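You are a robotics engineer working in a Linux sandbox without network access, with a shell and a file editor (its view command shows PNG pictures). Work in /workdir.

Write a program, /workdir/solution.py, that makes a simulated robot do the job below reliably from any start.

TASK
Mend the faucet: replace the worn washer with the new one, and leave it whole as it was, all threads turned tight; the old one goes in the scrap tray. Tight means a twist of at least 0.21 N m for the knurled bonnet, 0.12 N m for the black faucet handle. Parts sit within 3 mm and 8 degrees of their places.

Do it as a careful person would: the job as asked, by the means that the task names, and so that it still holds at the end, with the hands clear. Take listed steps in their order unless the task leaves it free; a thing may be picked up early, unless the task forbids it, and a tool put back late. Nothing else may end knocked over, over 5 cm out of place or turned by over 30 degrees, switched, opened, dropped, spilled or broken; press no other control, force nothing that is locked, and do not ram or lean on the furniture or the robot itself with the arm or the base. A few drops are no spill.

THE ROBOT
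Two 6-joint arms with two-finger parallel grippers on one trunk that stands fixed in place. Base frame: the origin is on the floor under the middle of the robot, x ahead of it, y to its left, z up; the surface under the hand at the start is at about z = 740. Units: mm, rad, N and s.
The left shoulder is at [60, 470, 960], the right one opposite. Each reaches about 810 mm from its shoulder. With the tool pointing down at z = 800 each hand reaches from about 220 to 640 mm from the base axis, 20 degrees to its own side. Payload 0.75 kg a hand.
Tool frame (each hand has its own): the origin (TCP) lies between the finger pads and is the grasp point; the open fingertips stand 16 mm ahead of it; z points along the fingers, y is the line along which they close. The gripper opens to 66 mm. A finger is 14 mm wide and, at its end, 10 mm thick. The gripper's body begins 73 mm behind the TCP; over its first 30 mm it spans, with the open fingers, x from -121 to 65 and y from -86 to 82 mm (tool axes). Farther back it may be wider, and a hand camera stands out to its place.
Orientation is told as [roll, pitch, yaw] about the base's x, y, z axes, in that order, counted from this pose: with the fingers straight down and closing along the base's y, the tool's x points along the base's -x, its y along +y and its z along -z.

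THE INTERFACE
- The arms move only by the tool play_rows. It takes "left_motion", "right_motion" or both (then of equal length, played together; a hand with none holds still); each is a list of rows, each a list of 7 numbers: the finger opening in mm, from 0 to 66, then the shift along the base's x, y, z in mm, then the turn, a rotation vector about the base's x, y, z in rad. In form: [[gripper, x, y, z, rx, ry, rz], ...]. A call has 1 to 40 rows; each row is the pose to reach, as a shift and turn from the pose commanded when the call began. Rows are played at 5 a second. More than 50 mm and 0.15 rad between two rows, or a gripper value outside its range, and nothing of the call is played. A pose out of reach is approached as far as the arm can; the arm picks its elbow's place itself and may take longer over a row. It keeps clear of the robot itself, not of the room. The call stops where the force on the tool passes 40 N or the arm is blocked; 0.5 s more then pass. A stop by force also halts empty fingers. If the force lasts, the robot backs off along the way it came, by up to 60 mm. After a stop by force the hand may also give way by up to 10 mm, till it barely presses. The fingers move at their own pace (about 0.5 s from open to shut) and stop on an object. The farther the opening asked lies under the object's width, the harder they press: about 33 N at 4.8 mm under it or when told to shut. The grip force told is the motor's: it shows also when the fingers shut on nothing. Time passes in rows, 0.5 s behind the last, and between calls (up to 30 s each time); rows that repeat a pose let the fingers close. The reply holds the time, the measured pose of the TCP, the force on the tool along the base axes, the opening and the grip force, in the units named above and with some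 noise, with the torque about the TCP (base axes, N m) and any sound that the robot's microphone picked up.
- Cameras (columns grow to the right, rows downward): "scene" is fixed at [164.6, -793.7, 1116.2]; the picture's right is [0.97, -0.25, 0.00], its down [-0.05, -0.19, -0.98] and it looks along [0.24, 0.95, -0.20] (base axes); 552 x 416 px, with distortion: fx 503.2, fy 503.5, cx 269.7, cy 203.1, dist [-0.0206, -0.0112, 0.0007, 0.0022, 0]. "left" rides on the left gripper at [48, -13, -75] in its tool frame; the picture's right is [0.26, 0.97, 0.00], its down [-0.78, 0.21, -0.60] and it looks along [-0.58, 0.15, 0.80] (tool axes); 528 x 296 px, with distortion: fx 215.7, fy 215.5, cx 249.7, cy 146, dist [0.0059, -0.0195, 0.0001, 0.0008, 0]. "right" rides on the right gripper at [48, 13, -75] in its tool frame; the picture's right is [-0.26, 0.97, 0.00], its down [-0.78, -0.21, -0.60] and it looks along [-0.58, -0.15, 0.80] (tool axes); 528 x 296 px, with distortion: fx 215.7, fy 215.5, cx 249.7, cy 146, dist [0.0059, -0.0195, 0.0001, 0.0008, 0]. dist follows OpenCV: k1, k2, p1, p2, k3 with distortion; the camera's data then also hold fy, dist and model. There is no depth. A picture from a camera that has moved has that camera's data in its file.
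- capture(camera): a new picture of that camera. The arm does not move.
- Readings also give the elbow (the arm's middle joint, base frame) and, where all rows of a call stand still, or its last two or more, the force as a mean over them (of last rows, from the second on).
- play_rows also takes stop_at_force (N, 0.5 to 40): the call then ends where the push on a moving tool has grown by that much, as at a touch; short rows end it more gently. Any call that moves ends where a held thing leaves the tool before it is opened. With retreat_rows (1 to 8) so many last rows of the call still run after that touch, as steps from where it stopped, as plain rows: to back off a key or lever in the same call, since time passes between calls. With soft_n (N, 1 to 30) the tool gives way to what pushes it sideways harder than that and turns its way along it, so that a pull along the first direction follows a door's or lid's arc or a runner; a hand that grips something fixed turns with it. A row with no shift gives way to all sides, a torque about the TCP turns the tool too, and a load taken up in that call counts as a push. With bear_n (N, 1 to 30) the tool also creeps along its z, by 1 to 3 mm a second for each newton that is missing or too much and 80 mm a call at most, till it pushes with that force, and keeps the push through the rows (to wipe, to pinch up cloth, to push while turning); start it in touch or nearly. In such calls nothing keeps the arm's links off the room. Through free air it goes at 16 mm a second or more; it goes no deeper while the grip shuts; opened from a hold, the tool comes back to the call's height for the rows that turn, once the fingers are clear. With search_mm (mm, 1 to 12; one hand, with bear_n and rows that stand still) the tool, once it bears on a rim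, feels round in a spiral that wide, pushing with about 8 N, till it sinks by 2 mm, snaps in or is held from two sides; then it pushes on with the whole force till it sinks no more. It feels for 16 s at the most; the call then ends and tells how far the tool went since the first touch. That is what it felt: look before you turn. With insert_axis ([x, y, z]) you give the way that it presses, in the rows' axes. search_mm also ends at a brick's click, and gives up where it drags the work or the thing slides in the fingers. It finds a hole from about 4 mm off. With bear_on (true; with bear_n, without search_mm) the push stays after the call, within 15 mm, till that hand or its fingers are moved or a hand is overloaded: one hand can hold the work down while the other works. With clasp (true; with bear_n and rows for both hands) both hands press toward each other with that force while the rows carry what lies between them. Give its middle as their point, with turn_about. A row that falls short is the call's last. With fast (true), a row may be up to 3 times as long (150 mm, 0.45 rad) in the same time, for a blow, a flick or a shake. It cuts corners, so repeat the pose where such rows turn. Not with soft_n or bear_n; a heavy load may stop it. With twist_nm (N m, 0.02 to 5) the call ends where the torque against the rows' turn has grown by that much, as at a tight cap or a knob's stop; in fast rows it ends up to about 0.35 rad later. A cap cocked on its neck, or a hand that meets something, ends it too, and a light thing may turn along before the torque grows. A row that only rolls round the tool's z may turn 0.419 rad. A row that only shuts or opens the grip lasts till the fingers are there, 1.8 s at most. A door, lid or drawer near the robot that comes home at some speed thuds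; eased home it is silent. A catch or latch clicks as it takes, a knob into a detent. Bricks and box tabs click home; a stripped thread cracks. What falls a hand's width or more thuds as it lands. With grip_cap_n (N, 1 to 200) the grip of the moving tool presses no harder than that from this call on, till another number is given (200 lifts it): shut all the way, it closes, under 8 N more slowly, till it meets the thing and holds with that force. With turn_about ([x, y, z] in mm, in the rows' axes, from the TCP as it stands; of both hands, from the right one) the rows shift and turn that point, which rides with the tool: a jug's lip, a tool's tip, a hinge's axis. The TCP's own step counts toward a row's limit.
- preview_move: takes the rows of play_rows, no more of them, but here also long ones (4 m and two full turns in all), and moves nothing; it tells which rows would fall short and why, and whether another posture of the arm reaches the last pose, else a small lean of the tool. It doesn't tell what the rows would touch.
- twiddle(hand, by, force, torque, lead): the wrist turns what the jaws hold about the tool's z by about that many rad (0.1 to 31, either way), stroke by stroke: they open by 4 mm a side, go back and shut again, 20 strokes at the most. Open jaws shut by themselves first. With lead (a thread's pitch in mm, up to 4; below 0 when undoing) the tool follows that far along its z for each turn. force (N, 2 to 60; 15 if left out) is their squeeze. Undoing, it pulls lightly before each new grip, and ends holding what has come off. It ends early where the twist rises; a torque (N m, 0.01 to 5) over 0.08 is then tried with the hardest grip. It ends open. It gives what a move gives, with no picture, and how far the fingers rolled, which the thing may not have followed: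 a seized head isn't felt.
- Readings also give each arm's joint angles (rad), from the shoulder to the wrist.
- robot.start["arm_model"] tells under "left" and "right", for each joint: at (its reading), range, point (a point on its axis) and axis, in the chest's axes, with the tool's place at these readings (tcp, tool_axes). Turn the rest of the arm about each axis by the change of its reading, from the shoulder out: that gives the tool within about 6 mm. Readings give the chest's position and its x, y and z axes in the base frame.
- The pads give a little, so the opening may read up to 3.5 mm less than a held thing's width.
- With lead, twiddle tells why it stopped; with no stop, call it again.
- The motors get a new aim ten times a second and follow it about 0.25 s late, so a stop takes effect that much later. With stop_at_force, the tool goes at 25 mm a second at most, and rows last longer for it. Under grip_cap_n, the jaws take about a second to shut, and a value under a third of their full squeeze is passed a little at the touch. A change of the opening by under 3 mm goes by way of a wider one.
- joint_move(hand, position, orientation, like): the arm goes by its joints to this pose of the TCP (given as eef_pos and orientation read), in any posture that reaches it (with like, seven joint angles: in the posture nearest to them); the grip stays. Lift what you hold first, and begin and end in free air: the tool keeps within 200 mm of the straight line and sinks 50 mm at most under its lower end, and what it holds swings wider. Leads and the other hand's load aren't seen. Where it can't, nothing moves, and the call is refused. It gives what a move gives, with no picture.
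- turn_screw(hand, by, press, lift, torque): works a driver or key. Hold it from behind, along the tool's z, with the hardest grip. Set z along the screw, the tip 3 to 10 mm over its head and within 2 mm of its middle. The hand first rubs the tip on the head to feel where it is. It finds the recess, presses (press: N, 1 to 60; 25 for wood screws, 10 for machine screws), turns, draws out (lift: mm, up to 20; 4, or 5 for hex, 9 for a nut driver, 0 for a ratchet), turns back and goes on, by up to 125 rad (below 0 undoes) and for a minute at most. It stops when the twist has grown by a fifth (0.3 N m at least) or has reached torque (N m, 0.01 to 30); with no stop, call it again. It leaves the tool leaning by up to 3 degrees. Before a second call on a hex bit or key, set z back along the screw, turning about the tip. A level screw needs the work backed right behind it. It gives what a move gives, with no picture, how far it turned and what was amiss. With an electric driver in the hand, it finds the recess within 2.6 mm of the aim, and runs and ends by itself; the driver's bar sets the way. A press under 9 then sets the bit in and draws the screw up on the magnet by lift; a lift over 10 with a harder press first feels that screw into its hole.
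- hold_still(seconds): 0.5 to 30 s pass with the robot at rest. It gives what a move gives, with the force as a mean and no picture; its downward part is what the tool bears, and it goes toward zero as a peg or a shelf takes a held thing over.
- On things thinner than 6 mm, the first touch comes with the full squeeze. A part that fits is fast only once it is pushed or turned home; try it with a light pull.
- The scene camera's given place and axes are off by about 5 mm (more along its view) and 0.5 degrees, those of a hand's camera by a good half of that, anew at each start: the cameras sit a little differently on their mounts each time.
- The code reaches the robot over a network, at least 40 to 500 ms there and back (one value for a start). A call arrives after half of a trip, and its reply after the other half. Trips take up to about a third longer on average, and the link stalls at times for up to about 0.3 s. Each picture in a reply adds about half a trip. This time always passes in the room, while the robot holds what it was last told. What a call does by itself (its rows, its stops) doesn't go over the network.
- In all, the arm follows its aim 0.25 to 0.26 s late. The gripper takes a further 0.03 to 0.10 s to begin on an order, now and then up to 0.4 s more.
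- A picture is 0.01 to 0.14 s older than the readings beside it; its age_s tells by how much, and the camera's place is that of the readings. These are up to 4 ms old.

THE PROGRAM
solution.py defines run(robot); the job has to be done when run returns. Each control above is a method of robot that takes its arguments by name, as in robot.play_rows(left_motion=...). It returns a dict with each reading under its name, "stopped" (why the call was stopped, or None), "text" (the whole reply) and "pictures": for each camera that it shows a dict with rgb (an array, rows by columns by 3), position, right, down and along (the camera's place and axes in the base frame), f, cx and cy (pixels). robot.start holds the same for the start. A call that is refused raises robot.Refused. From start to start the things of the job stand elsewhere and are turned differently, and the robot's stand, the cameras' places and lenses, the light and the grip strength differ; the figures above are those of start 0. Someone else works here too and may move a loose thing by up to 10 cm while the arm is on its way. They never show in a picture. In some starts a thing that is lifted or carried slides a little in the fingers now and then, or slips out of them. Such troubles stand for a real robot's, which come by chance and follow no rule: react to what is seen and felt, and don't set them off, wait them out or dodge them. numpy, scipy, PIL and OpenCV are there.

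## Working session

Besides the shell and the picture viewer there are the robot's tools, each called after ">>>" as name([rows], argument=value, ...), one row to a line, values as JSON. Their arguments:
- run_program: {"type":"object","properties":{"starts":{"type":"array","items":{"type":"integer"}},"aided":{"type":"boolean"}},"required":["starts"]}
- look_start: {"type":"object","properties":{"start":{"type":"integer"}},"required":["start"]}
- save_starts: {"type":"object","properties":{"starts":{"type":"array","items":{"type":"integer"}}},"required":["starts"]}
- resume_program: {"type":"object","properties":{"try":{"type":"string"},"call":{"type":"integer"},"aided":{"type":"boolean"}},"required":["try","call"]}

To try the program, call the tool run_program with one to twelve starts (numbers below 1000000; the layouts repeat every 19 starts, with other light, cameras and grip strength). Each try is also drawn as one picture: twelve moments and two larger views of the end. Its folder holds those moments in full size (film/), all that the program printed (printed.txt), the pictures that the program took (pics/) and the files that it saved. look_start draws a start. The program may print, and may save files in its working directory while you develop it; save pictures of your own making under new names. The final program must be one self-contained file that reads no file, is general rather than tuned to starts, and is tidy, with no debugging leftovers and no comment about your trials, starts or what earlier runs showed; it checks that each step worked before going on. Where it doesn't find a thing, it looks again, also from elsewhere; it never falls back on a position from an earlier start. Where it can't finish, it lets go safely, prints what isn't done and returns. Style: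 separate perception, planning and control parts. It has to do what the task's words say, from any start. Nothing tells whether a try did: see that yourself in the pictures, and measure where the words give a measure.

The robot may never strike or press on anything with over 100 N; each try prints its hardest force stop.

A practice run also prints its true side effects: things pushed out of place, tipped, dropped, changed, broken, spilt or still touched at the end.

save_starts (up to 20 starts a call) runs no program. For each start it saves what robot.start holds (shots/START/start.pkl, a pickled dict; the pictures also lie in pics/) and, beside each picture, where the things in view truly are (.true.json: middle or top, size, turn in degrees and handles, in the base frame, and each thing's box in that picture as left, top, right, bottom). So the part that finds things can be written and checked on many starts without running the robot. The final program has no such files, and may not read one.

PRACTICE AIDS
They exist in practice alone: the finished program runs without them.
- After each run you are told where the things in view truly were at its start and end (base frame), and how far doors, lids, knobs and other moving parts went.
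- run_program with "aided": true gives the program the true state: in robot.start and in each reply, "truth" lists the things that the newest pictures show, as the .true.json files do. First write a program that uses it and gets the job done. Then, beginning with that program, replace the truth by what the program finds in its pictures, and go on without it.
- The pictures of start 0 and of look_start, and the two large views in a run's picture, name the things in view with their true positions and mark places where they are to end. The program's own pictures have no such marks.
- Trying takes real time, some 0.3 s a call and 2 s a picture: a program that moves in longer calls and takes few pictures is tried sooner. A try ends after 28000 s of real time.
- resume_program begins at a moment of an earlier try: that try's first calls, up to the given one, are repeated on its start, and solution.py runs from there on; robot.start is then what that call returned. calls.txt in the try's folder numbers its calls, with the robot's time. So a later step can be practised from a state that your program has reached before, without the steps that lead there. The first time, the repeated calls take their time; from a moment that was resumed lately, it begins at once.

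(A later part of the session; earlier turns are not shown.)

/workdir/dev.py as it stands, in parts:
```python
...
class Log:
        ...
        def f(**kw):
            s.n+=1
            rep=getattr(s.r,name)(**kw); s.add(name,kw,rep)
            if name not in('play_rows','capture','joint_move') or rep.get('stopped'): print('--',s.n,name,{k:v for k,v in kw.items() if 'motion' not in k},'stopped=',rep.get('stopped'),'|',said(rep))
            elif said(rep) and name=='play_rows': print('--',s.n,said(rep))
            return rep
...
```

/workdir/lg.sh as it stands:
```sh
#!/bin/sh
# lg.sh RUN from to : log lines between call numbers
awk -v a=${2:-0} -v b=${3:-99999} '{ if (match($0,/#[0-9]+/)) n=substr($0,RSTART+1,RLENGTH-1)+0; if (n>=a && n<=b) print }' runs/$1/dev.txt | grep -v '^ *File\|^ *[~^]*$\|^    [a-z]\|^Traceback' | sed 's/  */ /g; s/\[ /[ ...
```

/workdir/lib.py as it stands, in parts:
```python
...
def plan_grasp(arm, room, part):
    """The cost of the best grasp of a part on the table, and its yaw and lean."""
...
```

View /workdir/v/m.png

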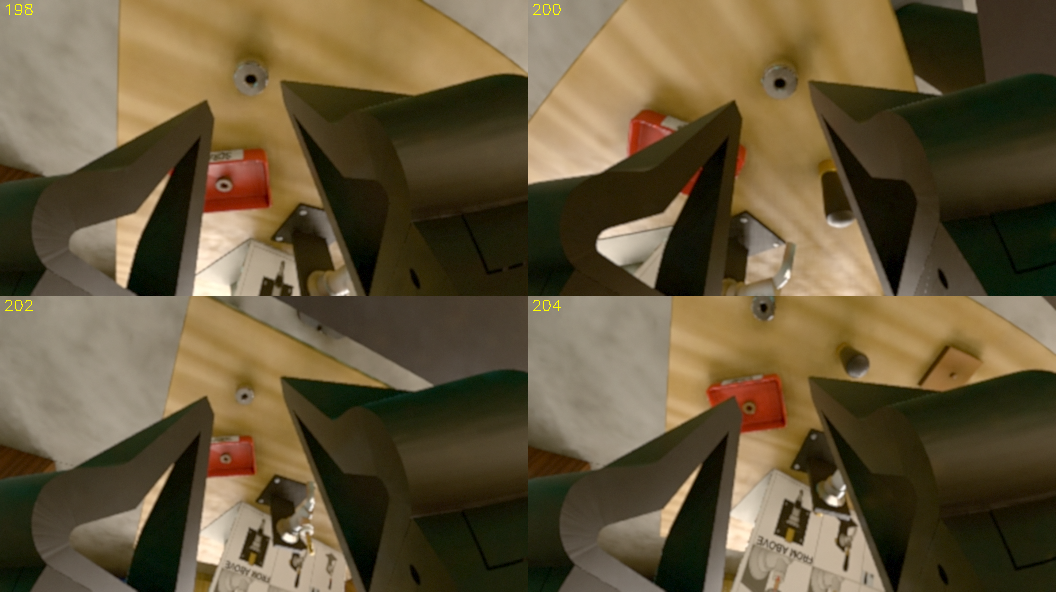

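>>> run_program(starts=[0,1,3,4,6,8,9,10,12,13,15,16], aided=true)

```text
start 0: the program ran to its end; ended at 902 s after 301 calls; force stops 0; side effects: none; picture: runs/016_start0/film.png
truly, at the start (base frame, mm): new washer middle [317.0, 173.0, 756.0], turned -67.0 degrees; knurled bonnet middle [400.0, -10.0, 854.0], turned -90.0 degrees; black faucet handle middle [400.0, -10.0, 917.0], turned -90.0 degrees; scrap top [375.0, -119.0, 744.0], turned -60.0 degrees; washer block middle [317.0, 173.0, 749.0], turned -67.0 degrees; scrap tray middle [375.0, -119.0, 751.0], turned -60.0 degrees
truly, at the end (base frame, mm): new washer middle [294.0, 98.0, 744.0], turned -5.0 degrees; knurled bonnet middle [392.0, -220.0, 750.0], turned -40.0 degrees; black faucet handle middle [287.0, -220.0, 777.0], turned -124.0 degrees; worn washer middle [379.0, -119.0, 748.0], turned -164.0 degrees; scrap top [375.0, -119.0, 744.0], turned -60.0 degrees; teal tap handle middle [260.0, 480.0, 767.0], turned 90.0 degrees; yellow pressure knob middle [260.0, 395.0, 747.0], turned 90.0 degrees; blue relief valve middle [370.0, 380.0, 754.0], turned 90.0 degrees; valve rest middle [370.0, 380.0, 745.0], turned -90.0 degrees; keg lid middle [370.0, 470.0, 749.0], turned 90.0 degrees; grey gas regulator middle [485.0, 385.0, 772.0], turned -90.0 degrees; washer block middle [317.0, 173.0, 749.0], turned -67.0 degrees; black beer tap middle [474.0, 470.0, 772.0], turned -90.0 degrees; mini keg middle [400.0, 650.0, 843.0], turned -90.0 degrees; scrap tray middle [375.0, -119.0, 751.0], turned -60.0 degrees
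Trouble: there is no free place for the new washer. | Trouble: there is no free place for the new washer. | Trouble: the fingers have missed the new washer. | Trouble: the new washer is out of the right hand's reach. | Trouble: there is no free place for the new washer. | Trouble: the fingers have missed the new washer. | Not done: putting the new washer in; screwing the bonnet on tight; screwing the handle on tight.

start 1: the program ran to its end; ended at 870 s after 339 calls; force stops 0; side effects: none; picture: runs/016_start1/film.png
truly, at the start (base frame, mm): new washer middle [358.0, 221.0, 756.0], turned -102.0 degrees; knurled bonnet middle [400.0, 40.0, 854.0], turned -90.0 degrees; black faucet handle middle [400.0, 40.0, 917.0], turned -90.0 degrees; scrap top [335.0, 91.0, 744.0], turned -91.0 degrees; scrap tray middle [335.0, 91.0, 751.0], turned -91.0 degrees; washer block middle [358.0, 221.0, 749.0], turned -102.0 degrees
truly, at the end (base frame, mm): knurled bonnet middle [400.0, 40.0, 854.0], turned -17.0 degrees; black faucet handle middle [400.0, 40.0, 917.0], turned -72.0 degrees; worn washer middle [337.0, 83.0, 748.0], turned -115.0 degrees; scrap top [335.0, 91.0, 744.0], turned -91.0 degrees; washer block middle [358.0, 221.0, 749.0], turned -102.0 degrees
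The faucet is mended.

start 3: the program ran to its end; ended at 1008 s after 386 calls; force stops 2, the hardest at 40 N; side effects: none; picture: runs/016_start3/film.png
truly, at the start (base frame, mm): new washer middle [528.0, 21.0, 756.0], turned -98.0 degrees; knurled bonnet middle [500.0, -160.0, 854.0], turned -90.0 degrees; black faucet handle middle [500.0, -160.0, 917.0], turned -90.0 degrees; scrap top [498.0, -288.0, 744.0], turned -120.0 degrees; yellow pressure knob middle [360.0, 245.0, 747.0], turned 90.0 degrees; blue relief valve middle [470.0, 230.0, 754.0], turned 90.0 degrees; washer block middle [528.0, 21.0, 749.0], turned -98.0 degrees; teal tap handle middle [360.0, 330.0, 767.0], turned 90.0 degrees; valve rest middle [470.0, 230.0, 745.0], turned -90.0 degrees
truly, at the end (base frame, mm): new washer middle [500.0, -159.0, 856.0], turned -86.0 degrees; knurled bonnet middle [500.0, -160.0, 854.0], turned -136.0 degrees; black faucet handle middle [500.0, -160.0, 917.0], turned 91.0 degrees; worn washer middle [494.0, -288.0, 748.0], turned 60.0 degrees; scrap top [498.0, -288.0, 744.0], turned -120.0 degrees; teal tap handle middle [360.0, 330.0, 767.0], turned 90.0 degrees; yellow pressure knob middle [360.0, 245.0, 747.0], turned 90.0 degrees; mini keg middle [500.0, 500.0, 843.0], turned -90.0 degrees; keg lid middle [470.0, 320.0, 749.0], turned 90.0 degrees; blue relief valve middle [470.0, 230.0, 754.0], turned 90.0 degrees; valve rest middle [470.0, 230.0, 745.0], turned -90.0 degrees; scrap tray middle [498.0, -288.0, 751.0], turned -120.0 degrees
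Trouble: the right hand has been stopped on its way. | The faucet is mended.

start 4: the program ran to its end; ended at 1101 s after 396 calls; force stops 0; side effects: none; picture: runs/016_start4/film.png
truly, at the start (base frame, mm): new washer middle [418.0, 58.0, 756.0], turned -68.0 degrees; knurled bonnet middle [450.0, -110.0, 854.0], turned -90.0 degrees; black faucet handle middle [450.0, -110.0, 917.0], turned -90.0 degrees; scrap top [391.0, -97.0, 747.0], turned -150.0 degrees; scrap tray middle [391.0, -97.0, 754.0], turned -150.0 degrees; washer block middle [418.0, 58.0, 749.0], turned -68.0 degrees; yellow pressure knob middle [310.0, 295.0, 747.0], turned 90.0 degrees; blue relief valve middle [420.0, 280.0, 754.0], turned 90.0 degrees; valve rest middle [420.0, 280.0, 745.0], turned -90.0 degrees
truly, at the end (base frame, mm): new washer middle [450.0, -109.0, 856.0], turned -120.0 degrees; knurled bonnet middle [450.0, -110.0, 854.0], turned -96.0 degrees; black faucet handle middle [450.0, -110.0, 917.0], turned -66.0 degrees; worn washer middle [393.0, -99.0, 751.0], turned 6.0 degrees; scrap top [391.0, -97.0, 747.0], turned -150.0 degrees; keg lid middle [420.0, 370.0, 749.0], turned 90.0 degrees; blue relief valve middle [420.0, 280.0, 754.0], turned 90.0 degrees; valve rest middle [420.0, 280.0, 745.0], turned -90.0 degrees; black beer tap middle [524.0, 370.0, 772.0], turned -90.0 degrees; grey gas regulator middle [535.0, 285.0, 772.0], turned -90.0 degrees
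Trouble: the fingers have missed the new washer. | The faucet is mended.

start 6: the program ran to its end; ended at 1348 s after 633 calls; force stops 1, the hardest at 40 N; side effects: none; picture: runs/016_start6/film.png
truly, at the start (base frame, mm): new washer middle [455.0, 77.0, 756.0], turned -70.0 degrees; knurled bonnet middle [500.0, -110.0, 854.0], turned -90.0 degrees; black faucet handle middle [500.0, -110.0, 917.0], turned -90.0 degrees; scrap top [394.0, -103.0, 744.0], turned 90.0 degrees; scrap tray middle [394.0, -103.0, 751.0], turned 90.0 degrees; washer block middle [455.0, 77.0, 749.0], turned -70.0 degrees; yellow pressure knob middle [360.0, 295.0, 747.0], turned 90.0 degrees; blue relief valve middle [470.0, 280.0, 754.0], turned 90.0 degrees; teal tap handle middle [360.0, 380.0, 767.0], turned 90.0 degrees
truly, at the end (base frame, mm): new washer middle [500.0, -111.0, 856.0], turned -129.0 degrees; knurled bonnet middle [500.0, -110.0, 854.0], turned -83.0 degrees; black faucet handle middle [500.0, -110.0, 917.0], turned -84.0 degrees; worn washer middle [395.0, -105.0, 748.0], turned 32.0 degrees; scrap top [394.0, -103.0, 744.0], turned 90.0 degrees; keg lid middle [470.0, 370.0, 749.0], turned 90.0 degrees; blue relief valve middle [470.0, 280.0, 754.0], turned 90.0 degrees; valve rest middle [470.0, 280.0, 745.0], turned -90.0 degrees
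Trouble: the right hand has been stopped on its way. | Trouble: the right hand does not reach [ 368. -322.  761.]. | Trouble: the place for the new washer is no longer free. | The faucet is mended.

start 8: the program ran to its end; ended at 1402 s after 492 calls; force stops 0; side effects: none; picture: runs/016_start8/film.png
truly, at the start (base frame, mm): new washer middle [407.0, -54.0, 756.0], turned 122.0 degrees; knurled bonnet middle [500.0, -110.0, 854.0], turned -90.0 degrees; black faucet handle middle [500.0, -110.0, 917.0], turned -90.0 degrees; scrap top [417.0, -244.0, 744.0], turned -60.0 degrees; washer block middle [399.0, -40.0, 749.0], turned -105.0 degrees; scrap tray middle [417.0, -244.0, 751.0], turned -60.0 degrees
truly, at the end (base frame, mm): new washer middle [501.0, -110.0, 856.0], turned -118.0 degrees; knurled bonnet middle [325.0, 12.0, 750.0], turned -49.0 degrees; black faucet handle middle [326.0, -122.0, 777.0], turned -34.0 degrees; worn washer middle [415.0, -245.0, 748.0], turned -121.0 degrees; scrap top [417.0, -244.0, 744.0], turned -60.0 degrees; teal tap handle middle [360.0, 380.0, 767.0], turned 90.0 degrees; yellow pressure knob middle [360.0, 295.0, 747.0], turned 90.0 degrees; scrap tray middle [417.0, -244.0, 751.0], turned -60.0 degrees; keg lid middle [470.0, 370.0, 749.0], turned 90.0 degrees; blue relief valve middle [470.0, 280.0, 754.0], turned 90.0 degrees; valve rest middle [470.0, 280.0, 745.0], turned -90.0 degrees; mini keg middle [500.0, 550.0, 843.0], turned -90.0 degrees
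Trouble: the tray does not stay where it is seen. | Trouble: the bonnet is not to be found. | Trouble: the bonnet is not to be found. | Trouble: the bonnet is no longer where it was. | Trouble: the bonnet is not to be found. | Trouble: the bonnet is not to be found. | Trouble: the bonnet is not to be found. | Not done: screwing the bonnet on tight; screwing the handle on tight.

start 9: the program ran to its end; ended at 1159 s after 396 calls; force stops 0; side effects: none; picture: runs/016_start9/film.png
truly, at the start (base frame, mm): new washer middle [503.0, 69.0, 756.0], turned -77.0 degrees; knurled bonnet middle [450.0, -60.0, 854.0], turned -90.0 degrees; black faucet handle middle [450.0, -60.0, 917.0], turned -90.0 degrees; scrap top [511.0, -236.0, 744.0], turned -64.0 degrees; washer block middle [503.0, 69.0, 749.0], turned -77.0 degrees; scrap tray middle [511.0, -236.0, 751.0], turned -64.0 degrees; yellow pressure knob middle [310.0, 345.0, 747.0], turned 90.0 degrees; blue relief valve middle [420.0, 330.0, 754.0], turned 90.0 degrees
truly, at the end (base frame, mm): new washer middle [450.0, -60.0, 856.0], turned 156.0 degrees; knurled bonnet middle [450.0, -60.0, 854.0], turned -125.0 degrees; black faucet handle middle [450.0, -60.0, 917.0], turned 124.0 degrees; worn washer middle [513.0, -236.0, 748.0], turned 27.0 degrees; scrap top [511.0, -236.0, 744.0], turned -64.0 degrees; grey gas regulator middle [535.0, 335.0, 772.0], turned -90.0 degrees; scrap tray middle [511.0, -236.0, 751.0], turned -64.0 degrees
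The faucet is mended.

start 10: the program ran to its end; ended at 1098 s after 398 calls; force stops 0; side effects: none; picture: runs/016_start10/film.png
truly, at the start (base frame, mm): new washer middle [380.0, 89.0, 756.0], turned -71.0 degrees; knurled bonnet middle [450.0, -60.0, 854.0], turned -90.0 degrees; black faucet handle middle [450.0, -60.0, 917.0], turned -90.0 degrees; scrap top [477.0, -253.0, 744.0], turned -123.0 degrees; washer block middle [380.0, 89.0, 749.0], turned -71.0 degrees; scrap tray middle [477.0, -253.0, 751.0], turned -123.0 degrees; yellow pressure knob middle [310.0, 345.0, 747.0], turned 90.0 degrees; blue relief valve middle [420.0, 330.0, 754.0], turned 90.0 degrees; valve rest middle [420.0, 330.0, 745.0], turned -90.0 degrees
truly, at the end (base frame, mm): new washer middle [450.0, -60.0, 856.0], turned 59.0 degrees; knurled bonnet middle [450.0, -60.0, 854.0], turned 165.0 degrees; black faucet handle middle [450.0, -60.0, 917.0], turned -84.0 degrees; worn washer middle [478.0, -254.0, 748.0], turned 28.0 degrees; scrap top [477.0, -253.0, 744.0], turned -123.0 degrees; teal tap handle middle [310.0, 430.0, 767.0], turned 90.0 degrees; yellow pressure knob middle [310.0, 345.0, 747.0], turned 90.0 degrees; blue relief valve middle [420.0, 330.0, 754.0], turned 90.0 degrees; keg lid middle [420.0, 420.0, 749.0], turned 90.0 degrees; valve rest middle [420.0, 330.0, 745.0], turned -90.0 degrees; mini keg middle [450.0, 600.0, 843.0], turned -90.0 degrees; grey gas regulator middle [535.0, 335.0, 772.0], turned -90.0 degrees; black beer tap middle [524.0, 420.0, 772.0], turned -90.0 degrees; scrap tray middle [477.0, -253.0, 751.0], turned -123.0 degrees
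The faucet is mended.

start 12: the program ran to its end; ended at 212 s after 62 calls; force stops 0; side effects: none; picture: runs/016_start12/film.png
truly, at the start (base frame, mm): new washer middle [475.0, 111.0, 756.0], turned -69.0 degrees; knurled bonnet middle [400.0, -10.0, 854.0], turned -90.0 degrees; black faucet handle middle [400.0, -10.0, 917.0], turned -90.0 degrees; scrap top [350.0, -2.0, 747.0], turned -175.0 degrees; scrap tray middle [350.0, -2.0, 754.0], turned -175.0 degrees; washer block middle [475.0, 111.0, 749.0], turned -69.0 degrees; blue relief valve middle [370.0, 380.0, 754.0], turned 90.0 degrees; valve rest middle [370.0, 380.0, 745.0], turned -90.0 degrees; yellow pressure knob middle [260.0, 395.0, 747.0], turned 90.0 degrees; grey gas regulator middle [485.0, 385.0, 772.0], turned -90.0 degrees
truly, at the end (base frame, mm): new washer middle [475.0, 111.0, 756.0], turned -69.0 degrees; knurled bonnet middle [400.0, -10.0, 854.0], turned -90.0 degrees; black faucet handle middle [400.0, -10.0, 917.0], turned -90.0 degrees; scrap top [350.0, -2.0, 747.0], turned -175.0 degrees; yellow pressure knob middle [260.0, 395.0, 747.0], turned 90.0 degrees; blue relief valve middle [370.0, 380.0, 754.0], turned 90.0 degrees; valve rest middle [370.0, 380.0, 745.0], turned -90.0 degrees; keg lid middle [370.0, 470.0, 749.0], turned 90.0 degrees; grey gas regulator middle [485.0, 385.0, 772.0], turned -90.0 degrees; black beer tap middle [474.0, 470.0, 772.0], turned -90.0 degrees; mini keg middle [400.0, 650.0, 843.0], turned -90.0 degrees
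Trouble: the left hand does not reach [400.  -8. 919.]. | Trouble: the left hand does not reach [400.  -8. 919.]. | Trouble: the left hand does not reach [400.  -8. 919.]. | Trouble: the left hand does not reach [400.  -8. 919.]. | Trouble: the left hand does not reach [400.  -8. 919.]. | Trouble: the left hand does not reach [400.  -8. 919.]. | Not done: taking the handle off; taking the bonnet off; putting the worn washer in the tray; putting the new washer in; screwing the bonnet on tight; sc

start 13: the program ran to its end; ended at 1155 s after 427 calls; force stops 0; side effects: none; picture: runs/016_start13/film.png
truly, at the start (base frame, mm): new washer middle [440.0, 132.0, 756.0], turned -84.0 degrees; knurled bonnet middle [450.0, -60.0, 854.0], turned -90.0 degrees; black faucet handle middle [450.0, -60.0, 917.0], turned -90.0 degrees; scrap top [349.0, -7.0, 744.0], turned -157.0 degrees; scrap tray middle [349.0, -7.0, 751.0], turned -157.0 degrees; washer block middle [440.0, 132.0, 749.0], turned -84.0 degrees; yellow pressure knob middle [310.0, 345.0, 747.0], turned 90.0 degrees; blue relief valve middle [420.0, 330.0, 754.0], turned 90.0 degrees; valve rest middle [420.0, 330.0, 745.0], turned -90.0 degrees
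truly, at the end (base frame, mm): new washer middle [450.0, -60.0, 856.0], turned -58.0 degrees; knurled bonnet middle [450.0, -60.0, 854.0], turned -89.0 degrees; black faucet handle middle [450.0, -60.0, 917.0], turned 101.0 degrees; worn washer middle [351.0, -9.0, 748.0], turned 12.0 degrees; scrap top [349.0, -7.0, 744.0], turned -157.0 degrees; teal tap handle middle [310.0, 430.0, 767.0], turned 90.0 degrees; yellow pressure knob middle [310.0, 345.0, 747.0], turned 90.0 degrees; blue relief valve middle [420.0, 330.0, 754.0], turned 90.0 degrees; keg lid middle [420.0, 420.0, 749.0], turned 90.0 degrees; valve rest middle [420.0, 330.0, 745.0], turned -90.0 degrees; mini keg middle [450.0, 600.0, 843.0], turned -90.0 degrees; black beer tap middle [524.0, 420.0, 772.0], turned -90.0 degrees; grey gas regulator middle [535.0, 335.0, 772.0], turned -90.0 degrees
Trouble: the fingers have missed the new washer. | The faucet is mended.

start 15: the program ran to its end; ended at 1100 s after 480 calls; force stops 0; side effects: none; picture: runs/016_start15/film.png
truly, at the start (base frame, mm): new washer middle [409.0, -55.0, 756.0], turned -60.0 degrees; knurled bonnet middle [500.0, -110.0, 854.0], turned -90.0 degrees; black faucet handle middle [500.0, -110.0, 917.0], turned -90.0 degrees; scrap top [501.0, -249.0, 744.0], turned -6.0 degrees; washer block middle [409.0, -55.0, 749.0], turned -60.0 degrees; yellow pressure knob middle [360.0, 295.0, 747.0], turned 90.0 degrees
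truly, at the end (base frame, mm): new washer middle [500.0, -110.0, 856.0], turned 59.0 degrees; knurled bonnet middle [500.0, -110.0, 854.0], turned -167.0 degrees; black faucet handle middle [500.0, -110.0, 917.0], turned 150.0 degrees; worn washer middle [502.0, -249.0, 748.0], turned 120.0 degrees; scrap top [501.0, -249.0, 744.0], turned -6.0 degrees; teal tap handle middle [360.0, 380.0, 767.0], turned 90.0 degrees; yellow pressure knob middle [360.0, 295.0, 747.0], turned 90.0 degrees; keg lid middle [470.0, 370.0, 749.0], turned 90.0 degrees; blue relief valve middle [470.0, 280.0, 754.0], turned 90.0 degrees; valve rest middle [470.0, 280.0, 745.0], turned -90.0 degrees; mini keg middle [500.0, 550.0, 843.0], turned -90.0 degrees; scrap tray middle [501.0, -249.0, 751.0], turned -6.0 degrees
The faucet is mended.

start 16: the program ran to its end; ended at 1480 s after 517 calls; force stops 3, the hardest at 40 N; side effects: none; picture: runs/016_start16/film.png
truly, at the start (base frame, mm): new washer middle [356.0, 172.0, 756.0], turned -96.0 degrees; knurled bonnet middle [400.0, -10.0, 854.0], turned -90.0 degrees; black faucet handle middle [400.0, -10.0, 917.0], turned -90.0 degrees; scrap top [346.0, -37.0, 747.0], turned 17.0 degrees; scrap tray middle [346.0, -37.0, 754.0], turned 17.0 degrees; washer block middle [356.0, 172.0, 749.0], turned -96.0 degrees
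truly, at the end (base frame, mm): new washer middle [400.0, -10.0, 856.0], turned -173.0 degrees; knurled bonnet middle [400.0, -10.0, 854.0], turned 12.0 degrees; black faucet handle middle [400.0, -10.0, 917.0], turned -153.0 degrees; worn washer middle [324.0, -45.0, 750.0], turned 50.0 degrees; scrap top [346.0, -37.0, 747.0], turned 17.0 degrees; grey gas regulator middle [485.0, 385.0, 772.0], turned -90.0 degrees; washer block middle [356.0, 172.0, 749.0], turned -96.0 degrees
Trouble: the right hand has been stopped on its way. | Trouble: the place for the bonnet is no longer free. | Trouble: the tray does not stay where it is seen. | Trouble: the tray does not stay where it is seen. | Trouble: the right hand has been stopped on its way. | Trouble: the right hand has been stopped on its way. | The faucet is mended.
```

```bash
cd /workdir; cp -r src src_ctx5a; cat > f.sh <<'E'
#!/bin/sh
# f.sh RUN from to [width]: compact log
./lg.sh $1 $2 $3 400 | grep -v "stops so far\|plan_grasp.*inf" | sed -E 's/<\[[-0-9. ]+\] t\[-?0\. -?0\.\]> \[/[/; s/ t\[-?0\. -?0\. ?\]//g; s/: the torque grew.*//; s/\| stopped in.*//' | cut -c1-${4:-150}
E
chmod +x f.sh; echo == 0; ./f.sh 016_start0 160 301
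```

```text
== 0
 #170 calibrate -> None [386.33 -1.81 739.66] [0.35 0.48 -1.2 -2.7 0.49 1.22] [0.78 -1.5 -4.61] sup 0.76
 #171 plan_grasp(new washer) -> (0.02,(-1.28,0)) 
 #173 spot(new washer [300.48 180.28 755.8 ] 45) -> body<[324.4 176.6 757.5]> score 0.92
 #173 plan_grasp(new washer) -> (0.00,(-0.84,0)) 
 #175 spot(new washer [324.37 176.63 757.49] 45) -> body<[323.7 176.7 757.9]> score 0.89
 #179 sink(left <[323.7 176.7 770.4]>) -> -0.09 at<[323.1 176.6 770.3] t[-0.2 0. ]> w42.7 f0 F[-3.4, 4.3, -0.6]
 #182 spot_held(new washer <[0.3 0. 12.6]>) -> held<[-0.5 0.2 11. ] t[0.3 -0.2]> sup 0.42
 #182 free_place(new washer (left,right))
 #182 !! free_place there is no free place for the new washer
 #182 !! fetch there is no free place for the new washer
Trouble: there is no free place for the new washer.
#182 back_off()
#182 lay_aside()
 #182 free_place(new washer (left))
 #184 is_bare([299.18 101.41 739.66] 35 0.30) -> True 
 #184 free_place -> [299.18 101.41 739.66] 
 #184 set_down(left [299.18 101.41 739.66])
 #186 spot_held(new washer <[-0.5 0.2 11. ] t[0.3 -0.2]>) -> held<[-0.4 0.1 10.4] t[0.3 -0.1]> sup 0.42
 #186 is_bare([299.18 101.41 739.66] 30 0) -> True 
 #191 sink(left <[298.9 101.3 744.1] t[-0.3 -0.2]>) -> 14.41 at<[299.5 100.4 758.5] t[-0.1 -0.4]> w19.2 f33 F[-3.9, 7.0, 2.6]
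#193 fetch(new washer)
 #193 find(new washer)
 #195 spot(new washer [299.78 100.5 743.66] 130) -> body<[298. 103.3 754.7]> score 0.68
 #195 plan_grasp(new washer) -> (0.16,(0.20,0)) 
 #195 plan_grasp(new washer) -> (0.54,(1.98,0.20)) 
 #195 pick(left new washer)
 #196 plan_grasp(new washer) -> (0.16,(0.20,0)) 
 #198 spot(new washer [297.96 103.28 754.66] 45) -> body<[300.3 101.3 744.8]> score 0.69
 #198 plan_grasp(new washer) -> (0.22,(0.61,-0.10)) 
 #200 spot(new washer [300.31 101.33 744.8 ] 45) -> body<[299.9 100.7 745.5]> score 0.71
 #205 sink(left <[301. 101.4 758. ] t[-4.7 -3.3]>) -> 0.65 at<[299.7 101.9 758.7] t[-4.8 -3.1]> w42.3 f0 F[-3.5, 4.8, -0.6]
 #208 spot_held(new washer <[-0.5 0. 13.2] t[5.6 0. ]>) -> held<[0.1 -0.1 10. ] t[5.8 0. ]> sup 0.77
 #208 free_place(new washer (left,right))
 #208 !! free_place there is no free place for the new washer
 #208 !! fetch there is no free place for the new washer
Trouble: there is no free place for the new washer.
#208 back_off()
#209 lay_aside()
 #209 free_place(new washer (left))
 #211 is_bare([328.55 132.02 739.66] 35 0.30) -> False 
 #213 is_bare([373.23 147.95 739.66] 35 0.30) -> False 
 #215 is_bare([283.25 146.09 739.66] 35 0.30) -> False 
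 #217 is_bare([342.62 177.32 739.66] 35 0.30) -> False 
 #219 is_bare([371.99 207.94 739.66] 35 0.30) -> False 
 #221 is_bare([299.18 101.41 739.66] 35 0.30) -> True 
 #221 free_place -> [299.18 101.41 739.66] 
 #221 set_down(left [299.18 101.41 739.66])
 #223 spot_held(new washer <[0.1 -0.1 10. ] t[5.8 0. ]>) -> held<[0.1 -0.1 9.9] t[5.8 -0. ]> sup 0.77
 #223 is_bare([299.18 101.41 739.66] 30 0) -> True 
 #227 sink(left <[300.1 102.1 743.5] t[-4.7 -3.3]>) -> 15.09 at<[301.4 100.2 758.6] t[-4.6 -3.7]> w18.9 f33 F[-1.4, 0.9, 5.6]
#229 fetch(new washer)
 #229 find(new washer)
 #231 spot(new washer [300.57 99.43 743.66] 130) -> body<[301.3 100. 744.1]> score 0.69
 #231 plan_grasp(new washer) -> (0.20,(0.61,-0.10)) 
 #231 pick(left new washer)
 #232 plan_grasp(new washer) -> (0.20,(0.61,-0.10)) 
 #234 spot(new washer [301.35 99.98 744.13] 45) -> body<[299.9 98.6 753.3]> score 0.69
 #234 plan_grasp(new washer) -> (0.23,(0.60,-0.10)) 
 #236 spot(new washer [299.93 98.59 753.31] 45) -> body<[299.5 98.7 753.4]> score 0.72
 #239 sink(left <[300.5 99.4 765.9] t[-4.7 -3.2]>) -> -0.69 at<[300.6 98.6 765.2] t[-4.7 -3.3]> w42.7 f0 F[1.9, -2.1, -0.4]
 #240 !! pick the fingers have missed the new washer
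 #240 !! fetch the fingers have missed the new washer
Trouble: the fingers have missed the new washer.
#240 back_off()
#242 lay_aside()
#242 fetch(new washer)
 #242 find(new washer)
 #244 spot(new washer [299.52 98.72 753.41] 130) -> body<[299.8 96.8 754.8]> score 0.68
 #244 plan_grasp(new washer) -> (0.23,(0.60,-0.10)) 
 #244 plan_grasp(new washer) -> (0.32,(1.17,0.10)) 
 #244 pick(right new washer)
 #246 plan_grasp(new washer) -> (0.32,(1.17,0.10)) 
 #248 spot(new washer [299.8 96.82 754.84] 45) -> body<[279.2 96.9 744.6]> score 0.67
 #248 !! pick the new washer is out of the right hand's reach
 #248 !! fetch the new washer is out of the right hand's reach
Trouble: the new washer is out of the right hand's reach.
#248 back_off()
#250 lay_aside()
#250 fetch(new washer)
 #250 find(new washer)
 #252 spot(new washer [279.2 96.87 744.55] 130) -> body<[279.6 97.4 743.8]> score 0.65
 #252 plan_grasp(new washer) -> (0.27,(0.16,0)) 
 #252 pick(left new washer)
 #254 plan_grasp(new washer) -> (0.27,(0.16,0)) 
 #256 spot(new washer [279.6 97.41 743.82] 45) -> body<[303.1 94.5 745. ]> score 0.61
 #256 plan_grasp(new washer) -> (0.20,(0.60,-0.10)) 
 #258 spot(new washer [303.09 94.48 744.97] 45) -> body<[302. 94.3 745.3]> score 0.74
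 #264 sink(left <[303. 95. 757.8] t[-4.7 -3.2]>) -> 1.60 at<[302.8 93.3 759.4] t[-4.6 -3.4]> w43.2 f0 F[1.4, -2.2, -1.0]
 #267 spot_held(new washer <[-0.4 0. 14. ] t[5.5 0. ]>) -> held<[-0.1 -0.1 10.5] t[5.2 -0.1]> sup 0.73
 #267 free_place(new washer (left,right))
 #267 !! free_place there is no free place for the new washer
 #267 !! fetch there is no free place for the new washer
Trouble: there is no free place for the new washer.
#267 back_off()
#268 lay_aside()
 #268 free_place(new washer (left))
 #270 is_bare([328.55 132.02 739.66] 35 0.30) -> False 
 #272 is_bare([373.23 147.95 739.66] 35 0.30) -> False 
 #274 is_bare([283.25 146.09 739.66] 35 0.30) -> False 
 #276 is_bare([342.62 177.32 739.66] 35 0.30) -> False 
 #278 is_bare([371.99 207.94 739.66] 35 0.30) -> False 
 #280 is_bare([299.18 101.41 739.66] 35 0.30) -> True 
 #280 free_place -> [299.18 101.41 739.66] 
 #280 set_down(left [299.18 101.41 739.66])
 #282 spot_held(new washer <[-0.1 -0.1 10.5] t[5.2 -0.1]>) -> held<[-0.1 -0.1 10.4] t[5.2 -0.1]> sup 0.73
 #282 is_bare([299.18 101.41 739.66] 30 0) -> True 
 #285 sink(left <[299.8 102. 744. ] t[-4.2 -3. ]>) -> 15.16 at<[300.7 100.9 759.1] t[-4.1 -3.2]> w18.6 f33 F[-5.9, 8.7, 3.6]
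#287 fetch(new washer)
 #287 find(new washer)
 #289 spot(new washer [300.08 100.34 743.66] 130) -> body<[301.2 101.3 744.3]> score 0.68
 #289 plan_grasp(new washer) -> (0.21,(0.61,-0.10)) 
 #289 pick(left new washer)
 #290 plan_grasp(new washer) -> (0.21,(0.61,-0.10)) 
 #292 spot(new washer [301.18 101.32 744.31] 45) -> body<[299.6 99.4 753.7]> score 0.71
 #292 plan_grasp(new washer) -> (0.23,(0.20,0)) 
 #294 spot(new washer [299.63 99.45 753.66] 45) -> body<[298.3 99.9 753.6]> score 0.65
 #297 sink(left <[298.3 99.9 766.1]>) -> -0.23 at<[297.5 99. 765.9] t[-0.1 -0.1]> w42.7 f0 F[1.1, -2.5, -1.8]
 #298 !! pick the fingers have missed the new washer
 #298 !! fetch the fingers have missed the new washer
Trouble: the fingers have missed the new washer.
#298 back_off()
CK install_new washer 300
#300 lay_aside()
CK finish 301
Not done: putting the new washer in; screwing the bonnet on tight; screwing the handle on tight.
CK end 301
```

```bash
cd /workdir && for s in 3 4 13; do echo == $s; n=$(grep -B3 -m1 "^Trouble" runs/016_start$s/dev.txt | grep -o "#[0-9]*" | tail -1 | tr -d '#'); ./f.sh 016_start$s $((n-12)) $((n+8)); done; echo == 12; ./f.sh 016_start12 0 48
```

```text
== 3
 #83 grip_on_stem(handle 144.70 -2.75) -> True at<[500.5 -157.7 920. ] t[0.1 0.2]> w26.2 f33 F[-6.2, -3.6, 0.2]
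 #84 roll 5.50 went 5.49 dz 0.4 twist -0.01 
 #86 comes_free() -> False at<[500.1 -157.6 923.2] t[0. -0.1]> w26.2 f33 F[11.2, 8.3, 2.8]
 #90 grip_on_stem(handle 144.70 -2.75) -> True at<[501. -158.8 920.2] t[-0. -0.5]> w25.9 f33 F[5.2, 2.5, 0.7]
 #91 roll 5.50 went 5.07 dz -0.1 twist -0.01 stopped in row 19 (right hand): the force on the tool passed its limit at 40 N (the readings are from aft
 #94 !! comes_free the right hand has been stopped on its way
 #94 !! take_off the right hand has been stopped on its way
Trouble: the right hand has been stopped on its way.
#94 back_off()
 #95 leave_stem()
#97 free_place(handle (right))
 #99 is_bare([371.28 -218.66 740.79] 35 0.70) -> True 
#99 free_place -> [371.28 -218.66 740.79] 
#99 take_off(handle)
== 4
 #185 calibrate -> None [456.98 -110.93 740.01] [-0.65 0.12 -0.41 2.09 0.51 -2.24] [2.79 -3.39 -3.68] sup 0.82
 #186 plan_grasp(new washer) -> (0.02,(-1.25,0)) 
 #188 spot(new washer [424.98 57.06 756.01] 45) -> body<[418.2 57.2 756.9]> score 0.94
 #191 sink(left <[418.2 57.2 769.4]>) -> 6.43 at<[421.4 55.1 775.8] t[0.5 -0.4]> w43.1 f0 F[-1.0, -0.5, 1.1]
 #192 !! pick the fingers have missed the new washer
 #192 !! fetch the fingers have missed the new washer
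Trouble: the fingers have missed the new washer.
#192 back_off()
#194 lay_aside()
#194 fetch(new washer)
 #194 find(new washer)
 #196 spot(new washer [418.19 57.15 756.87] 130) -> body<[420.4 58. 756.1]> score 0.94
 #196 plan_grasp(new washer) -> (0.02,(-0.45,0)) 
 #196 plan_grasp(new washer) -> (0.32,(0.57,0.30)) 
 #196 pick(left new washer)
 #197 plan_grasp(new washer) -> (0.02,(-0.45,0)) 
 #199 spot(new washer [420.42 58.01 756.06] 45) -> body<[420.1 58. 756.8]> score 0.96
== 13
 #197 find(new washer)
 #199 spot(new washer [280.73 76.08 744.65] 130) -> body<[274.1 80. 745.1]> score 0.70
 #199 plan_grasp(new washer) -> (0.20,(0.13,-0.10)) 
 #199 plan_grasp(new washer) -> (0.12,(-0.00,0)) 
 #199 pick(right new washer)
 #200 plan_grasp(new washer) -> (0.12,(-0.00,0)) 
 #202 spot(new washer [274.13 80.01 745.09] 45) -> body<[273. 80.9 746.3]> score 0.76
 #207 sink(right <[273. 80.9 758.8]>) -> 6.50 at<[273.7 81.2 765.3] t[0.3 0.4]> w42.6 f0 F[4.7, 13.7, -0.8]
 #208 !! pick the fingers have missed the new washer
 #208 !! fetch the fingers have missed the new washer
Trouble: the fingers have missed the new washer.
#208 back_off()
#210 lay_aside()
#210 fetch(new washer)
 #210 find(new washer)
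 #212 spot(new washer [273.02 80.9 746.31] 130) -> body<[271.8 77.3 755.8]> score 0.72
 #212 plan_grasp(new washer) -> (0.23,(0.12,-0.10)) 
 #212 plan_grasp(new washer) -> (0.17,(0.00,0)) 
 #212 pick(right new washer)
 #213 plan_grasp(new washer) -> (0.17,(0.00,0)) 
 #215 spot(new washer [271.82 77.27 755.76] 45) -> body<[273.5 80.6 745.4]> score 0.74
 #215 plan_grasp(new washer) -> (0.13,(0.00,0)) 
== 12
#4 calibrate(left)
#18 calibrate -> None [399.86 -8.26 741.62] [-0.05 -0.03 -0.02 -0.48 0.75 -0.18] [-2.19 1.31 4.23] sup 0.62
CK find_faucet 18
#20 spot(scrap tray [340.12 -138.38 741.62] 200) -> None score 0.48
#22 spot(scrap tray [339.61 121.62 741.62] 200) -> body<[353.4 -7. 741.6]> score 0.78
#24 spot(scrap tray [353.38 -7.05 741.64] 130) -> body<[347.5 -0.6 745.2]> score 0.95
CK find_scrap tray 24
#26 spot(new washer [340.12 -138.38 741.62] 200) -> None score 0.26
#28 spot(new washer [339.61 121.62 741.62] 200) -> body<[474.7 112.3 757.5]> score 0.90
#30 spot(new washer [474.69 112.34 757.55] 130) -> body<[473.4 112.7 757.7]> score 0.89
CK find_new washer 30
#30 free_place(handle (left))
 #32 is_bare([344.6 126.63 741.62] 35 0.70) -> True 
#32 free_place -> [344.6 126.63 741.62] 
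#32 take_off(handle)
 #34 !! take_off the left hand does not reach [400. -8. 919.]
Trouble: the left hand does not reach [400. -8. 919.].
#34 back_off()
#35 free_place(handle (left))
 #37 is_bare([299.6 126.54 741.62] 35 0.70) -> True 
#37 free_place -> [299.6 126.54 741.62] 
#37 take_off(handle)
 #39 !! take_off the left hand does not reach [400. -8. 919.]
Trouble: the left hand does not reach [400. -8. 919.].
#39 back_off()
#40 free_place(handle (left))
 #42 is_bare([374.51 171.69 741.62] 35 0.70) -> True 
#42 free_place -> [374.51 171.69 741.62] 
#42 take_off(handle)
 #44 !! take_off the left hand does not reach [400. -8. 919.]
Trouble: the left hand does not reach [400. -8. 919.].
#44 back_off()
#45 free_place(handle (left))
 #47 is_bare([329.51 171.6 741.62] 35 0.70) -> True 
#47 free_place -> [329.51 171.6 741.62] 
#47 take_off(handle)
```

```bash
cd /workdir && echo == 6; ./f.sh 016_start6 40 470 | grep -v "roll\|plan_\|comes_free() -> False" | awk 'NR>0' | head -150
```

```text
== 6
 #48 grip_on_stem(handle 140.00 -2.75) -> True at<[499.3 -110.6 915. ] t[-0.6 0.5]> w26.0 f33 F[-4.1, -3.3, -0.2]
 #56 grip_on_stem(handle 141.41 -2.75) -> True at<[499.3 -111.1 917.1] t[-0.6 0.5]> w26.1 f33 F[-20.3, -16.1, -4.1]
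 #65 grip_on_stem(handle 142.82 -2.75) -> True at<[499.5 -111.5 917.6] t[-0.1 -0.4]> w26.2 f33 F[-20.2, -15.8, -6.8]
 #73 grip_on_stem(handle 144.23 -2.75) -> True at<[499.5 -111. 921.2] t[-0. 0.2]> w26.3 f33 F[-8.8, -6.8, 0.3]
 #75 comes_free() -> True at<[500.6 -112. 926.8] t[-0.2 -0.1]> w26.3 f33 F[16.3, 13.5, 2.5]
 #75 leave_stem()
#77 set_down(right [444.89 -246.16 740.77])
 #80 spot_held(handle <[-0.1 0. -33. ] t[-0.2 0. ]>) -> held<[0.6 -0. -32.1] t[0.5 0.1]> sup 0.57
 #80 is_bare([444.89 -246.16 740.77] 30 0) -> True 
 #85 sink(right <[445.2 -246.2 766.6] t[-0.4 0.2]>) -> 10.26 at<[447.5 -245.8 776.9] t[-0. 0.4]> w26.3 f33 F[-3.9, -1.3, 1.2]
#87 lay_aside()
CK remove_handle 87
#87 free_place(bonnet (right))
 #89 is_bare([324.89 -246.5 740.77] 35 0.70) -> True 
#89 free_place -> [324.89 -246.5 740.77] 
#89 take_off(bonnet)
 #96 grip_on_stem(bonnet 104.00 -2.75) -> True at<[499.5 -111.1 860.5] t[0. 0.2]> w28.4 f33 F[-5.1, -3.6, 0.3]
 #108 grip_on_stem(bonnet 105.14 -2.75) -> True at<[499.5 -111. 860.7] t[-0.2 -0.1]> w27.7 f33 F[-5.2, -3.9, -0.5]
 #114 grip_on_stem(bonnet 106.28 -2.75) -> True at<[499.6 -110.4 863.7] t[0.1 0.1]> w28.3 f33 F[-2.5, -2.0, -0.2]
 #121 grip_on_stem(bonnet 107.42 -2.75) -> True at<[499.6 -110.5 863.8] t[0.1 0.2]> w28.3 f33 F[-8.6, -6.1, -0.7]
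 #123 comes_free() -> True at<[499.1 -111.8 868.5] t[-0.2 -0.2]> w28.0 f33 F[-6.2, -3.8, -4.0]
 #123 leave_stem()
#125 set_down(right [324.89 -246.5 740.77])
 #127 spot_held(bonnet <[0. 0. 7.2] t[-0.3 0. ]>) -> held<[-0.5 -0.3 6.2] t[0.5 0.7]> sup 0.57
 #127 is_bare([324.89 -246.5 740.77] 30 0) -> True 
 #132 sink(right <[324.6 -247. 746.7] t[-0.7 -0.4]>) -> 10.25 at<[323.9 -248.2 757. ] t[-0.9 -0.6]> w28.0 f33 F[-7.0, -7.3, 11.7]
#134 lay_aside()
CK remove_bonnet 134
#134 find(scrap tray)
 #136 spot(scrap tray [392.78 -104.38 740.75] 130) -> body<[392.9 -104.4 741.1]> score 0.96
#136 take_off(worn washer)
 #144 grip_on_stem(worn washer 112.00 0) -> True at<[499.3 -111. 869.4] t[-0.1 -0.1]> w19.2 f33 F[-12.3, -10.0, 0.2]
 #145 comes_free() -> True at<[499.5 -111.2 874.6] t[-0.2 -0.2]> w19.2 f33 F[16.9, 13.8, 0.9]
 #145 leave_stem()
#148 drop_in_tray()
 #150 spot(scrap tray [392.88 -104.44 741.07] 40) -> body<[395.3 -104.1 742. ]> score 0.95
 #154 sink(right <[390.5 -103.7 769.4] t[10.8 -3.5]>) -> 0.47 at<[390.1 -104.1 769.9] t[10.6 -3.2]> w19.2 f33 F[-1.5, -2.0, -1.2]
#156 is_scrapped()
 #158 spot(scrap tray [395.33 -104.14 742. ] 130) -> body<[392.7 -104.5 741.5]> score 0.97
#158 is_scrapped -> True 
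CK scrap_worn washer 158
#158 lay_aside()
#158 fetch(new washer)
 #158 find(new washer)
 #160 spot(new washer [453.84 75.39 757.12] 130) -> body<[453.9 75.6 757.2]> score 0.87
 #160 pick(left new washer)
 #161 calibrate(left)
 #175 calibrate -> None [499.51 -111. 740.77] [-0.46 0.06 -0.4 1.28 0.38 -0.02] [1.27 -0.28 -5.87] sup 0.81
 #178 spot(new washer [453.92 75.57 757.24] 45) -> body<[455.7 77.1 758.1]> score 0.88
 #183 sink(left <[455.7 77.1 770.6]>) -> 0.21 at<[455.4 77.5 770.8] t[-0.3 0. ]> w42.9 f0 F[-9.8, 9.8, 0.1]
 #186 spot_held(new washer <[-0.2 0. 13.1] t[0.1 0. ]>) -> held<[-0.4 0.2 12.9] t[-0.3 -0.3]> sup 0.44
 #186 free_place(new washer (left,right))
 #188 is_bare([324.12 23.5 740.77] 35 0.30) -> True 
 #188 free_place -> [324.12 23.5 740.77] 
 #188 set_down(left [324.12 23.5 740.77])
 #190 spot_held(new washer <[-0.4 0.2 12.9] t[-0.3 -0.3]>) -> held<[-0.4 0.3 12.9] t[-0.6 -0.4]> sup 0.44
 #190 is_bare([324.12 23.5 740.77] 30 0) -> True 
 #195 sink(left <[323.6 23.9 747.6] t[0. -0.7]>) -> 10.97 at<[324.9 24.2 758.6] t[0.3 -0.9]> w19.3 f33 F[-2.5, 5.8, 0.8]
 #198 find(new washer)
 #200 spot(new washer [325.47 23.79 744.77] 130) -> body<[323. 22.8 745.4]> score 0.69
 #200 pick(right new washer)
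 #203 spot(new washer [322.98 22.76 745.39] 45) -> body<[323. 22.8 746.6]> score 0.78
 #210 sink(right <[323. 22.8 759.1]>) -> 2.22 at<[322. 22.5 761.3] t[-0.1 -0.1]> w42.3 f0 F[-6.4, -13.0, 0.1]
 #213 spot_held(new washer <[0.6 0. 14.9] t[-0.3 0. ]>) -> held<[-0.3 -0. 14.6] t[-0.6 0. ]> sup 0.59
#213 put_on()
 #215 spot_held(new washer <[-0.3 -0. 14.6] t[-0.6 0. ]>) -> held<[0.1 0.1 13.9] t[-0.9 -0.1]> sup 0.59
 #219 spot_held(new washer <[0.1 0.1 13.9] t[-0.9 -0.1]>) -> held<[0.1 0.1 13.8] t[-0.7 -0.2]> sup 0.59
 #231 sink(right <[499.5 -111.1 867.6] t[0.7 0.3]>) -> 32.20 at<[499.2 -111. 899.8] t[0.9 0.3]> w18.1 f33 F[-5.8, -6.0, -1.0]
 #233 spot_held(new washer <[0.1 0.1 13.8] t[-0.7 -0.2]>) -> held<[0. 0. 14.2] t[-1.6 -0.4]> sup 0.59
 #237 sink(right <[499.2 -111.2 867.9] t[1.5 0.7]>) -> 32.03 at<[498.7 -110.8 900. ] t[1.7 0.8]> w18.1 f34 F[-15.4, -13.0, -3.3]
 #239 spot_held(new washer <[0. 0. 14.2] t[-1.6 -0.4]>) -> held<[-0. -0. 14.2] t[-2.1 -0.5]> sup 0.59
 #251 sink(right <[500.5 -111.2 868. ] t[1.9 1. ]>) -> 31.87 at<[499.4 -111.1 899.9] t[2.2 0.9]> w18.1 f33 F[6.1, 5.5, 4.2]
 #253 spot_held(new washer <[-0. -0. 14.2] t[-2.1 -0.5]>) -> held<[0. -0. 14.3] t[-2.8 -0.6]> sup 0.59
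 #265 sink(right <[499.9 -110.3 868. ] t[2.6 1.4]>) -> 31.80 at<[499.3 -111. 899.8] t[2.3 1.2]> w18.1 f33 F[-20.0, -15.8, 0.1]
 #267 spot_held(new washer <[0. -0. 14.3] t[-2.8 -0.6]>) -> held<[-0.1 0. 14.3] t[-3.2 -0.6]> sup 0.59
 #279 sink(right <[498.8 -109.9 868.1] t[2.8 1.6]>) -> 31.76 at<[499.3 -111. 899.8] t[2.8 1.6]> w18.1 f33 F[-2.2, -2.8, 3.9]
 #281 spot_held(new washer <[-0.1 0. 14.3] t[-3.2 -0.6]>) -> held<[0. 0. 14.3] t[-3.3 -0.7]> sup 0.59
 #294 sink(right <[497.7 -110.4 868. ] t[3. 1.6]>) -> 31.71 at<[499.1 -111.1 899.7] t[3.3 1.8]> w18.1 f33 F[3.5, 1.7, 3.6]
 #296 spot_held(new washer <[0. 0. 14.3] t[-3.3 -0.7]>) -> held<[0.1 -0. 14.3] t[-4. -0.7]> sup 0.59
 #309 sink(right <[497.2 -111.4 868. ] t[3.5 2. ]>) -> 31.65 at<[499. -111.5 899.7] t[3.8 2.2]> w18.1 f33 F[-9.2, -8.1, -1.6]
 #311 spot_held(new washer <[0.1 -0. 14.3] t[-4. -0.7]>) -> held<[0.1 0. 14.3] t[-4.6 -0.6]> sup 0.59
 #323 sink(right <[497.5 -112.6 868.1] t[4. 2.5]>) -> 31.20 at<[498.2 -111.4 899.3] t[4.5 2.9]> w18.1 f33 F[-2.7, -3.3, -0.7]
 #325 spot_held(new washer <[0.1 0. 14.3] t[-4.6 -0.6]>) -> held<[0.4 0.1 13.9] t[-7.6 -0.5]> sup 0.59
 #338 sink(right <[498.4 -113.4 867.6] t[6.2 4.4]>) -> 31.69 at<[498.1 -111.9 899.3] t[6.4 4.7]> w18.1 f33 F[2.8, 1.9, 2.6]
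 #340 spot_held(new washer <[0.4 0.1 13.9] t[-7.6 -0.5]>) -> held<[0.3 0. 14.1] t[-7.7 -0.4]> sup 0.59
 #352 sink(right <[499.3 -113. 867.7] t[6.3 4.6]>) -> 31.82 at<[498.6 -112.2 899.6] t[6.4 4.9]> w18.1 f33 F[-6.2, -4.3, 1.7]
 #354 spot_held(new washer <[0.3 0. 14.1] t[-7.7 -0.4]>) -> held<[0.3 -0. 14.2] t[-7.9 -0.3]> sup 0.59
 #366 sink(right <[501.1 -112. 867.9] t[6.3 4.7]>) -> 31.67 at<[498.8 -111.9 899.6] t[6.3 4.7]> w18.1 f33 F[-6.9, -4.1, 2.4]
 #368 spot_held(new washer <[0.3 -0. 14.2] t[-7.9 -0.3]>) -> held<[0.2 -0.1 14.6] t[-8.3 -0.1]> sup 0.59
 #382 !! sink the right hand has been stopped on its way
 #382 !! put_on the right hand has been stopped on its way
Trouble: the right hand has been stopped on its way.
#382 back_off()
 #382 leave_stem()
#384 lay_aside()
 #384 free_place(new washer (right))
 #386 is_bare([370.1 -321.37 740.77] 35 0.30) -> True 
 #386 free_place -> [370.1 -321.37 740.77] 
 #386 set_down(right [370.1 -321.37 740.77])
 #388 spot_held(new washer <[0.2 -0.1 14.6] t[-8.3 -0.1]>) -> held<[1.2 -0.1 14. ] t[-14.4 -0.2]> sup 0.59
 #388 is_bare([370.1 -321.37 740.77] 30 0) -> True 
 #391 !! sink the right hand does not reach [368. -322. 761.]
 #391 !! set_down the right hand does not reach [368. -322. 761.]
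 #391 !! lay_aside the right hand does not reach [368. -322. 761.]
Trouble: the right hand does not reach [368. -322. 761.].
#391 back_off()
#392 lay_aside()
 #392 free_place(new washer (right))
 #394 is_bare([490.1 -321.03 740.77] 35 0.30) -> True 
 #394 free_place -> [490.1 -321.03 740.77] 
 #394 set_down(right [490.1 -321.03 740.77])
 #396 spot_held(new washer <[1.2 -0.1 14. ] t[-14.4 -0.2]>) -> held<[1. -0.1 14.6] t[-14.1 -0.1]> sup 0.59
 #396 is_bare([490.1 -321.03 740.77] 30 0) -> False 
 #396 !! set_down the place for the new washer is no longer free
 #396 !! lay_aside the place for the new washer is no longer free
Trouble: the place for the new washer is no longer free.
#396 back_off()
#397 lay_aside()
 #397 free_place(new washer (right))
 #399 is_bare([325.1 -321.5 740.77] 35 0.30) -> True 
 #399 free_place -> [325.1 -321.5 740.77] 
 #399 set_down(right [325.1 -321.5 740.77])
 #401 spot_held(new washer <[1. -0.1 14.6] t[-14.1 -0.1]>) -> held<[0.9 -0.1 14.6] t[-14.3 0.1]> sup 0.59
 #401 is_bare([325.1 -321.5 740.77] 30 0) -> True 
 #405 sink(right <[324.3 -324.2 749.1] t[3.6 13.9]>) -> 10.22 at<[326.9 -322.9 759.3] t[4.2 14.1]> w18.1 f33 F[-6.6, -3.0, 3.5]
#407 fetch(new washer)
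 #407 find(new washer)
 #409 spot(new washer [327.87 -320.14 744.77] 130) -> body<[328.6 -319.5 745.1]> score 0.71
 #409 pick(right new washer)
 #412 spot(new washer [328.61 -319.54 745.06] 45) -> body<[328.6 -320.5 746.4]> score 0.86
 #417 sink(right <[328.6 -320.5 758.9]>) -> -0.77 at<[327.9 -320.7 758.1] t[-0.1 -0.1]> w42.4 f0 F[-1.3, -0.8, -2.1]
 #420 spot_held(new washer <[0.9 0. 11.7] t[-0.1 0. ]>) -> held<[-0.7 0. 11.7] t[-0.5 0.2]> sup 0.51
#420 put_on()
 #422 spot_held(new washer <[-0.7 0. 11.7] t[-0.5 0.2]>) -> held<[-0.2 0.1 11.1] t[-0.4 0.2]> sup 0.51
 #425 spot_held(new washer <[-0.2 0.1 11.1] t[-0.4 0.2]>) -> held<[-0.3 0.2 11.2] t[-0.5 0.1]> sup 0.51
 #431 sink(right <[499.3 -111.4 865. ] t[0.3 0.4]>) -> 47.75 at<[499.3 -110.8 912.8] t[0.4 0.4]> w19.1 f33 F[-17.4, -13.7, -3.0]
 #433 spot_held(new washer <[-0.3 0.2 11.2] t[-0.5 0.1]>) -> held<[-0.3 0.1 11.2] t[-0.4 0.2]> sup 0.51
 #443 sink(right <[499.3 -111.4 864.9] t[0.2 0.4]>) -> 4.79 at<[499.1 -111.4 869.7] t[0.3 0.4]> w19.1 f32 F[-2.4, -1.3, 4.3]
#444 leave_stem()
#447 is_seated(new washer)
 #449 height_over_seat(new washer <[499.5 -111. 740.8]>) -> 0.29 sup 0.65
#449 is_seated -> True 
CK install_new washer 449
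#449 lay_aside()
#449 fetch(bonnet)
 #449 find(bonnet)
 #451 spot(bonnet [324.16 -247.79 750.52] 130) -> body<[324.1 -247.1 749.9]> score 0.68
 #451 pick(right bonnet)
 #454 spot(bonnet [324.06 -247.14 749.86] 45) -> body<[324.3 -247.6 749.6]> score 0.76
 #460 sink(right <[324.3 -247.6 756.9]>) -> 0.08 at<[323.5 -248.3 756.9] t[-0.3 -0.2]> w52.1 f0 F[1.9, 1.0, -3.9]
```

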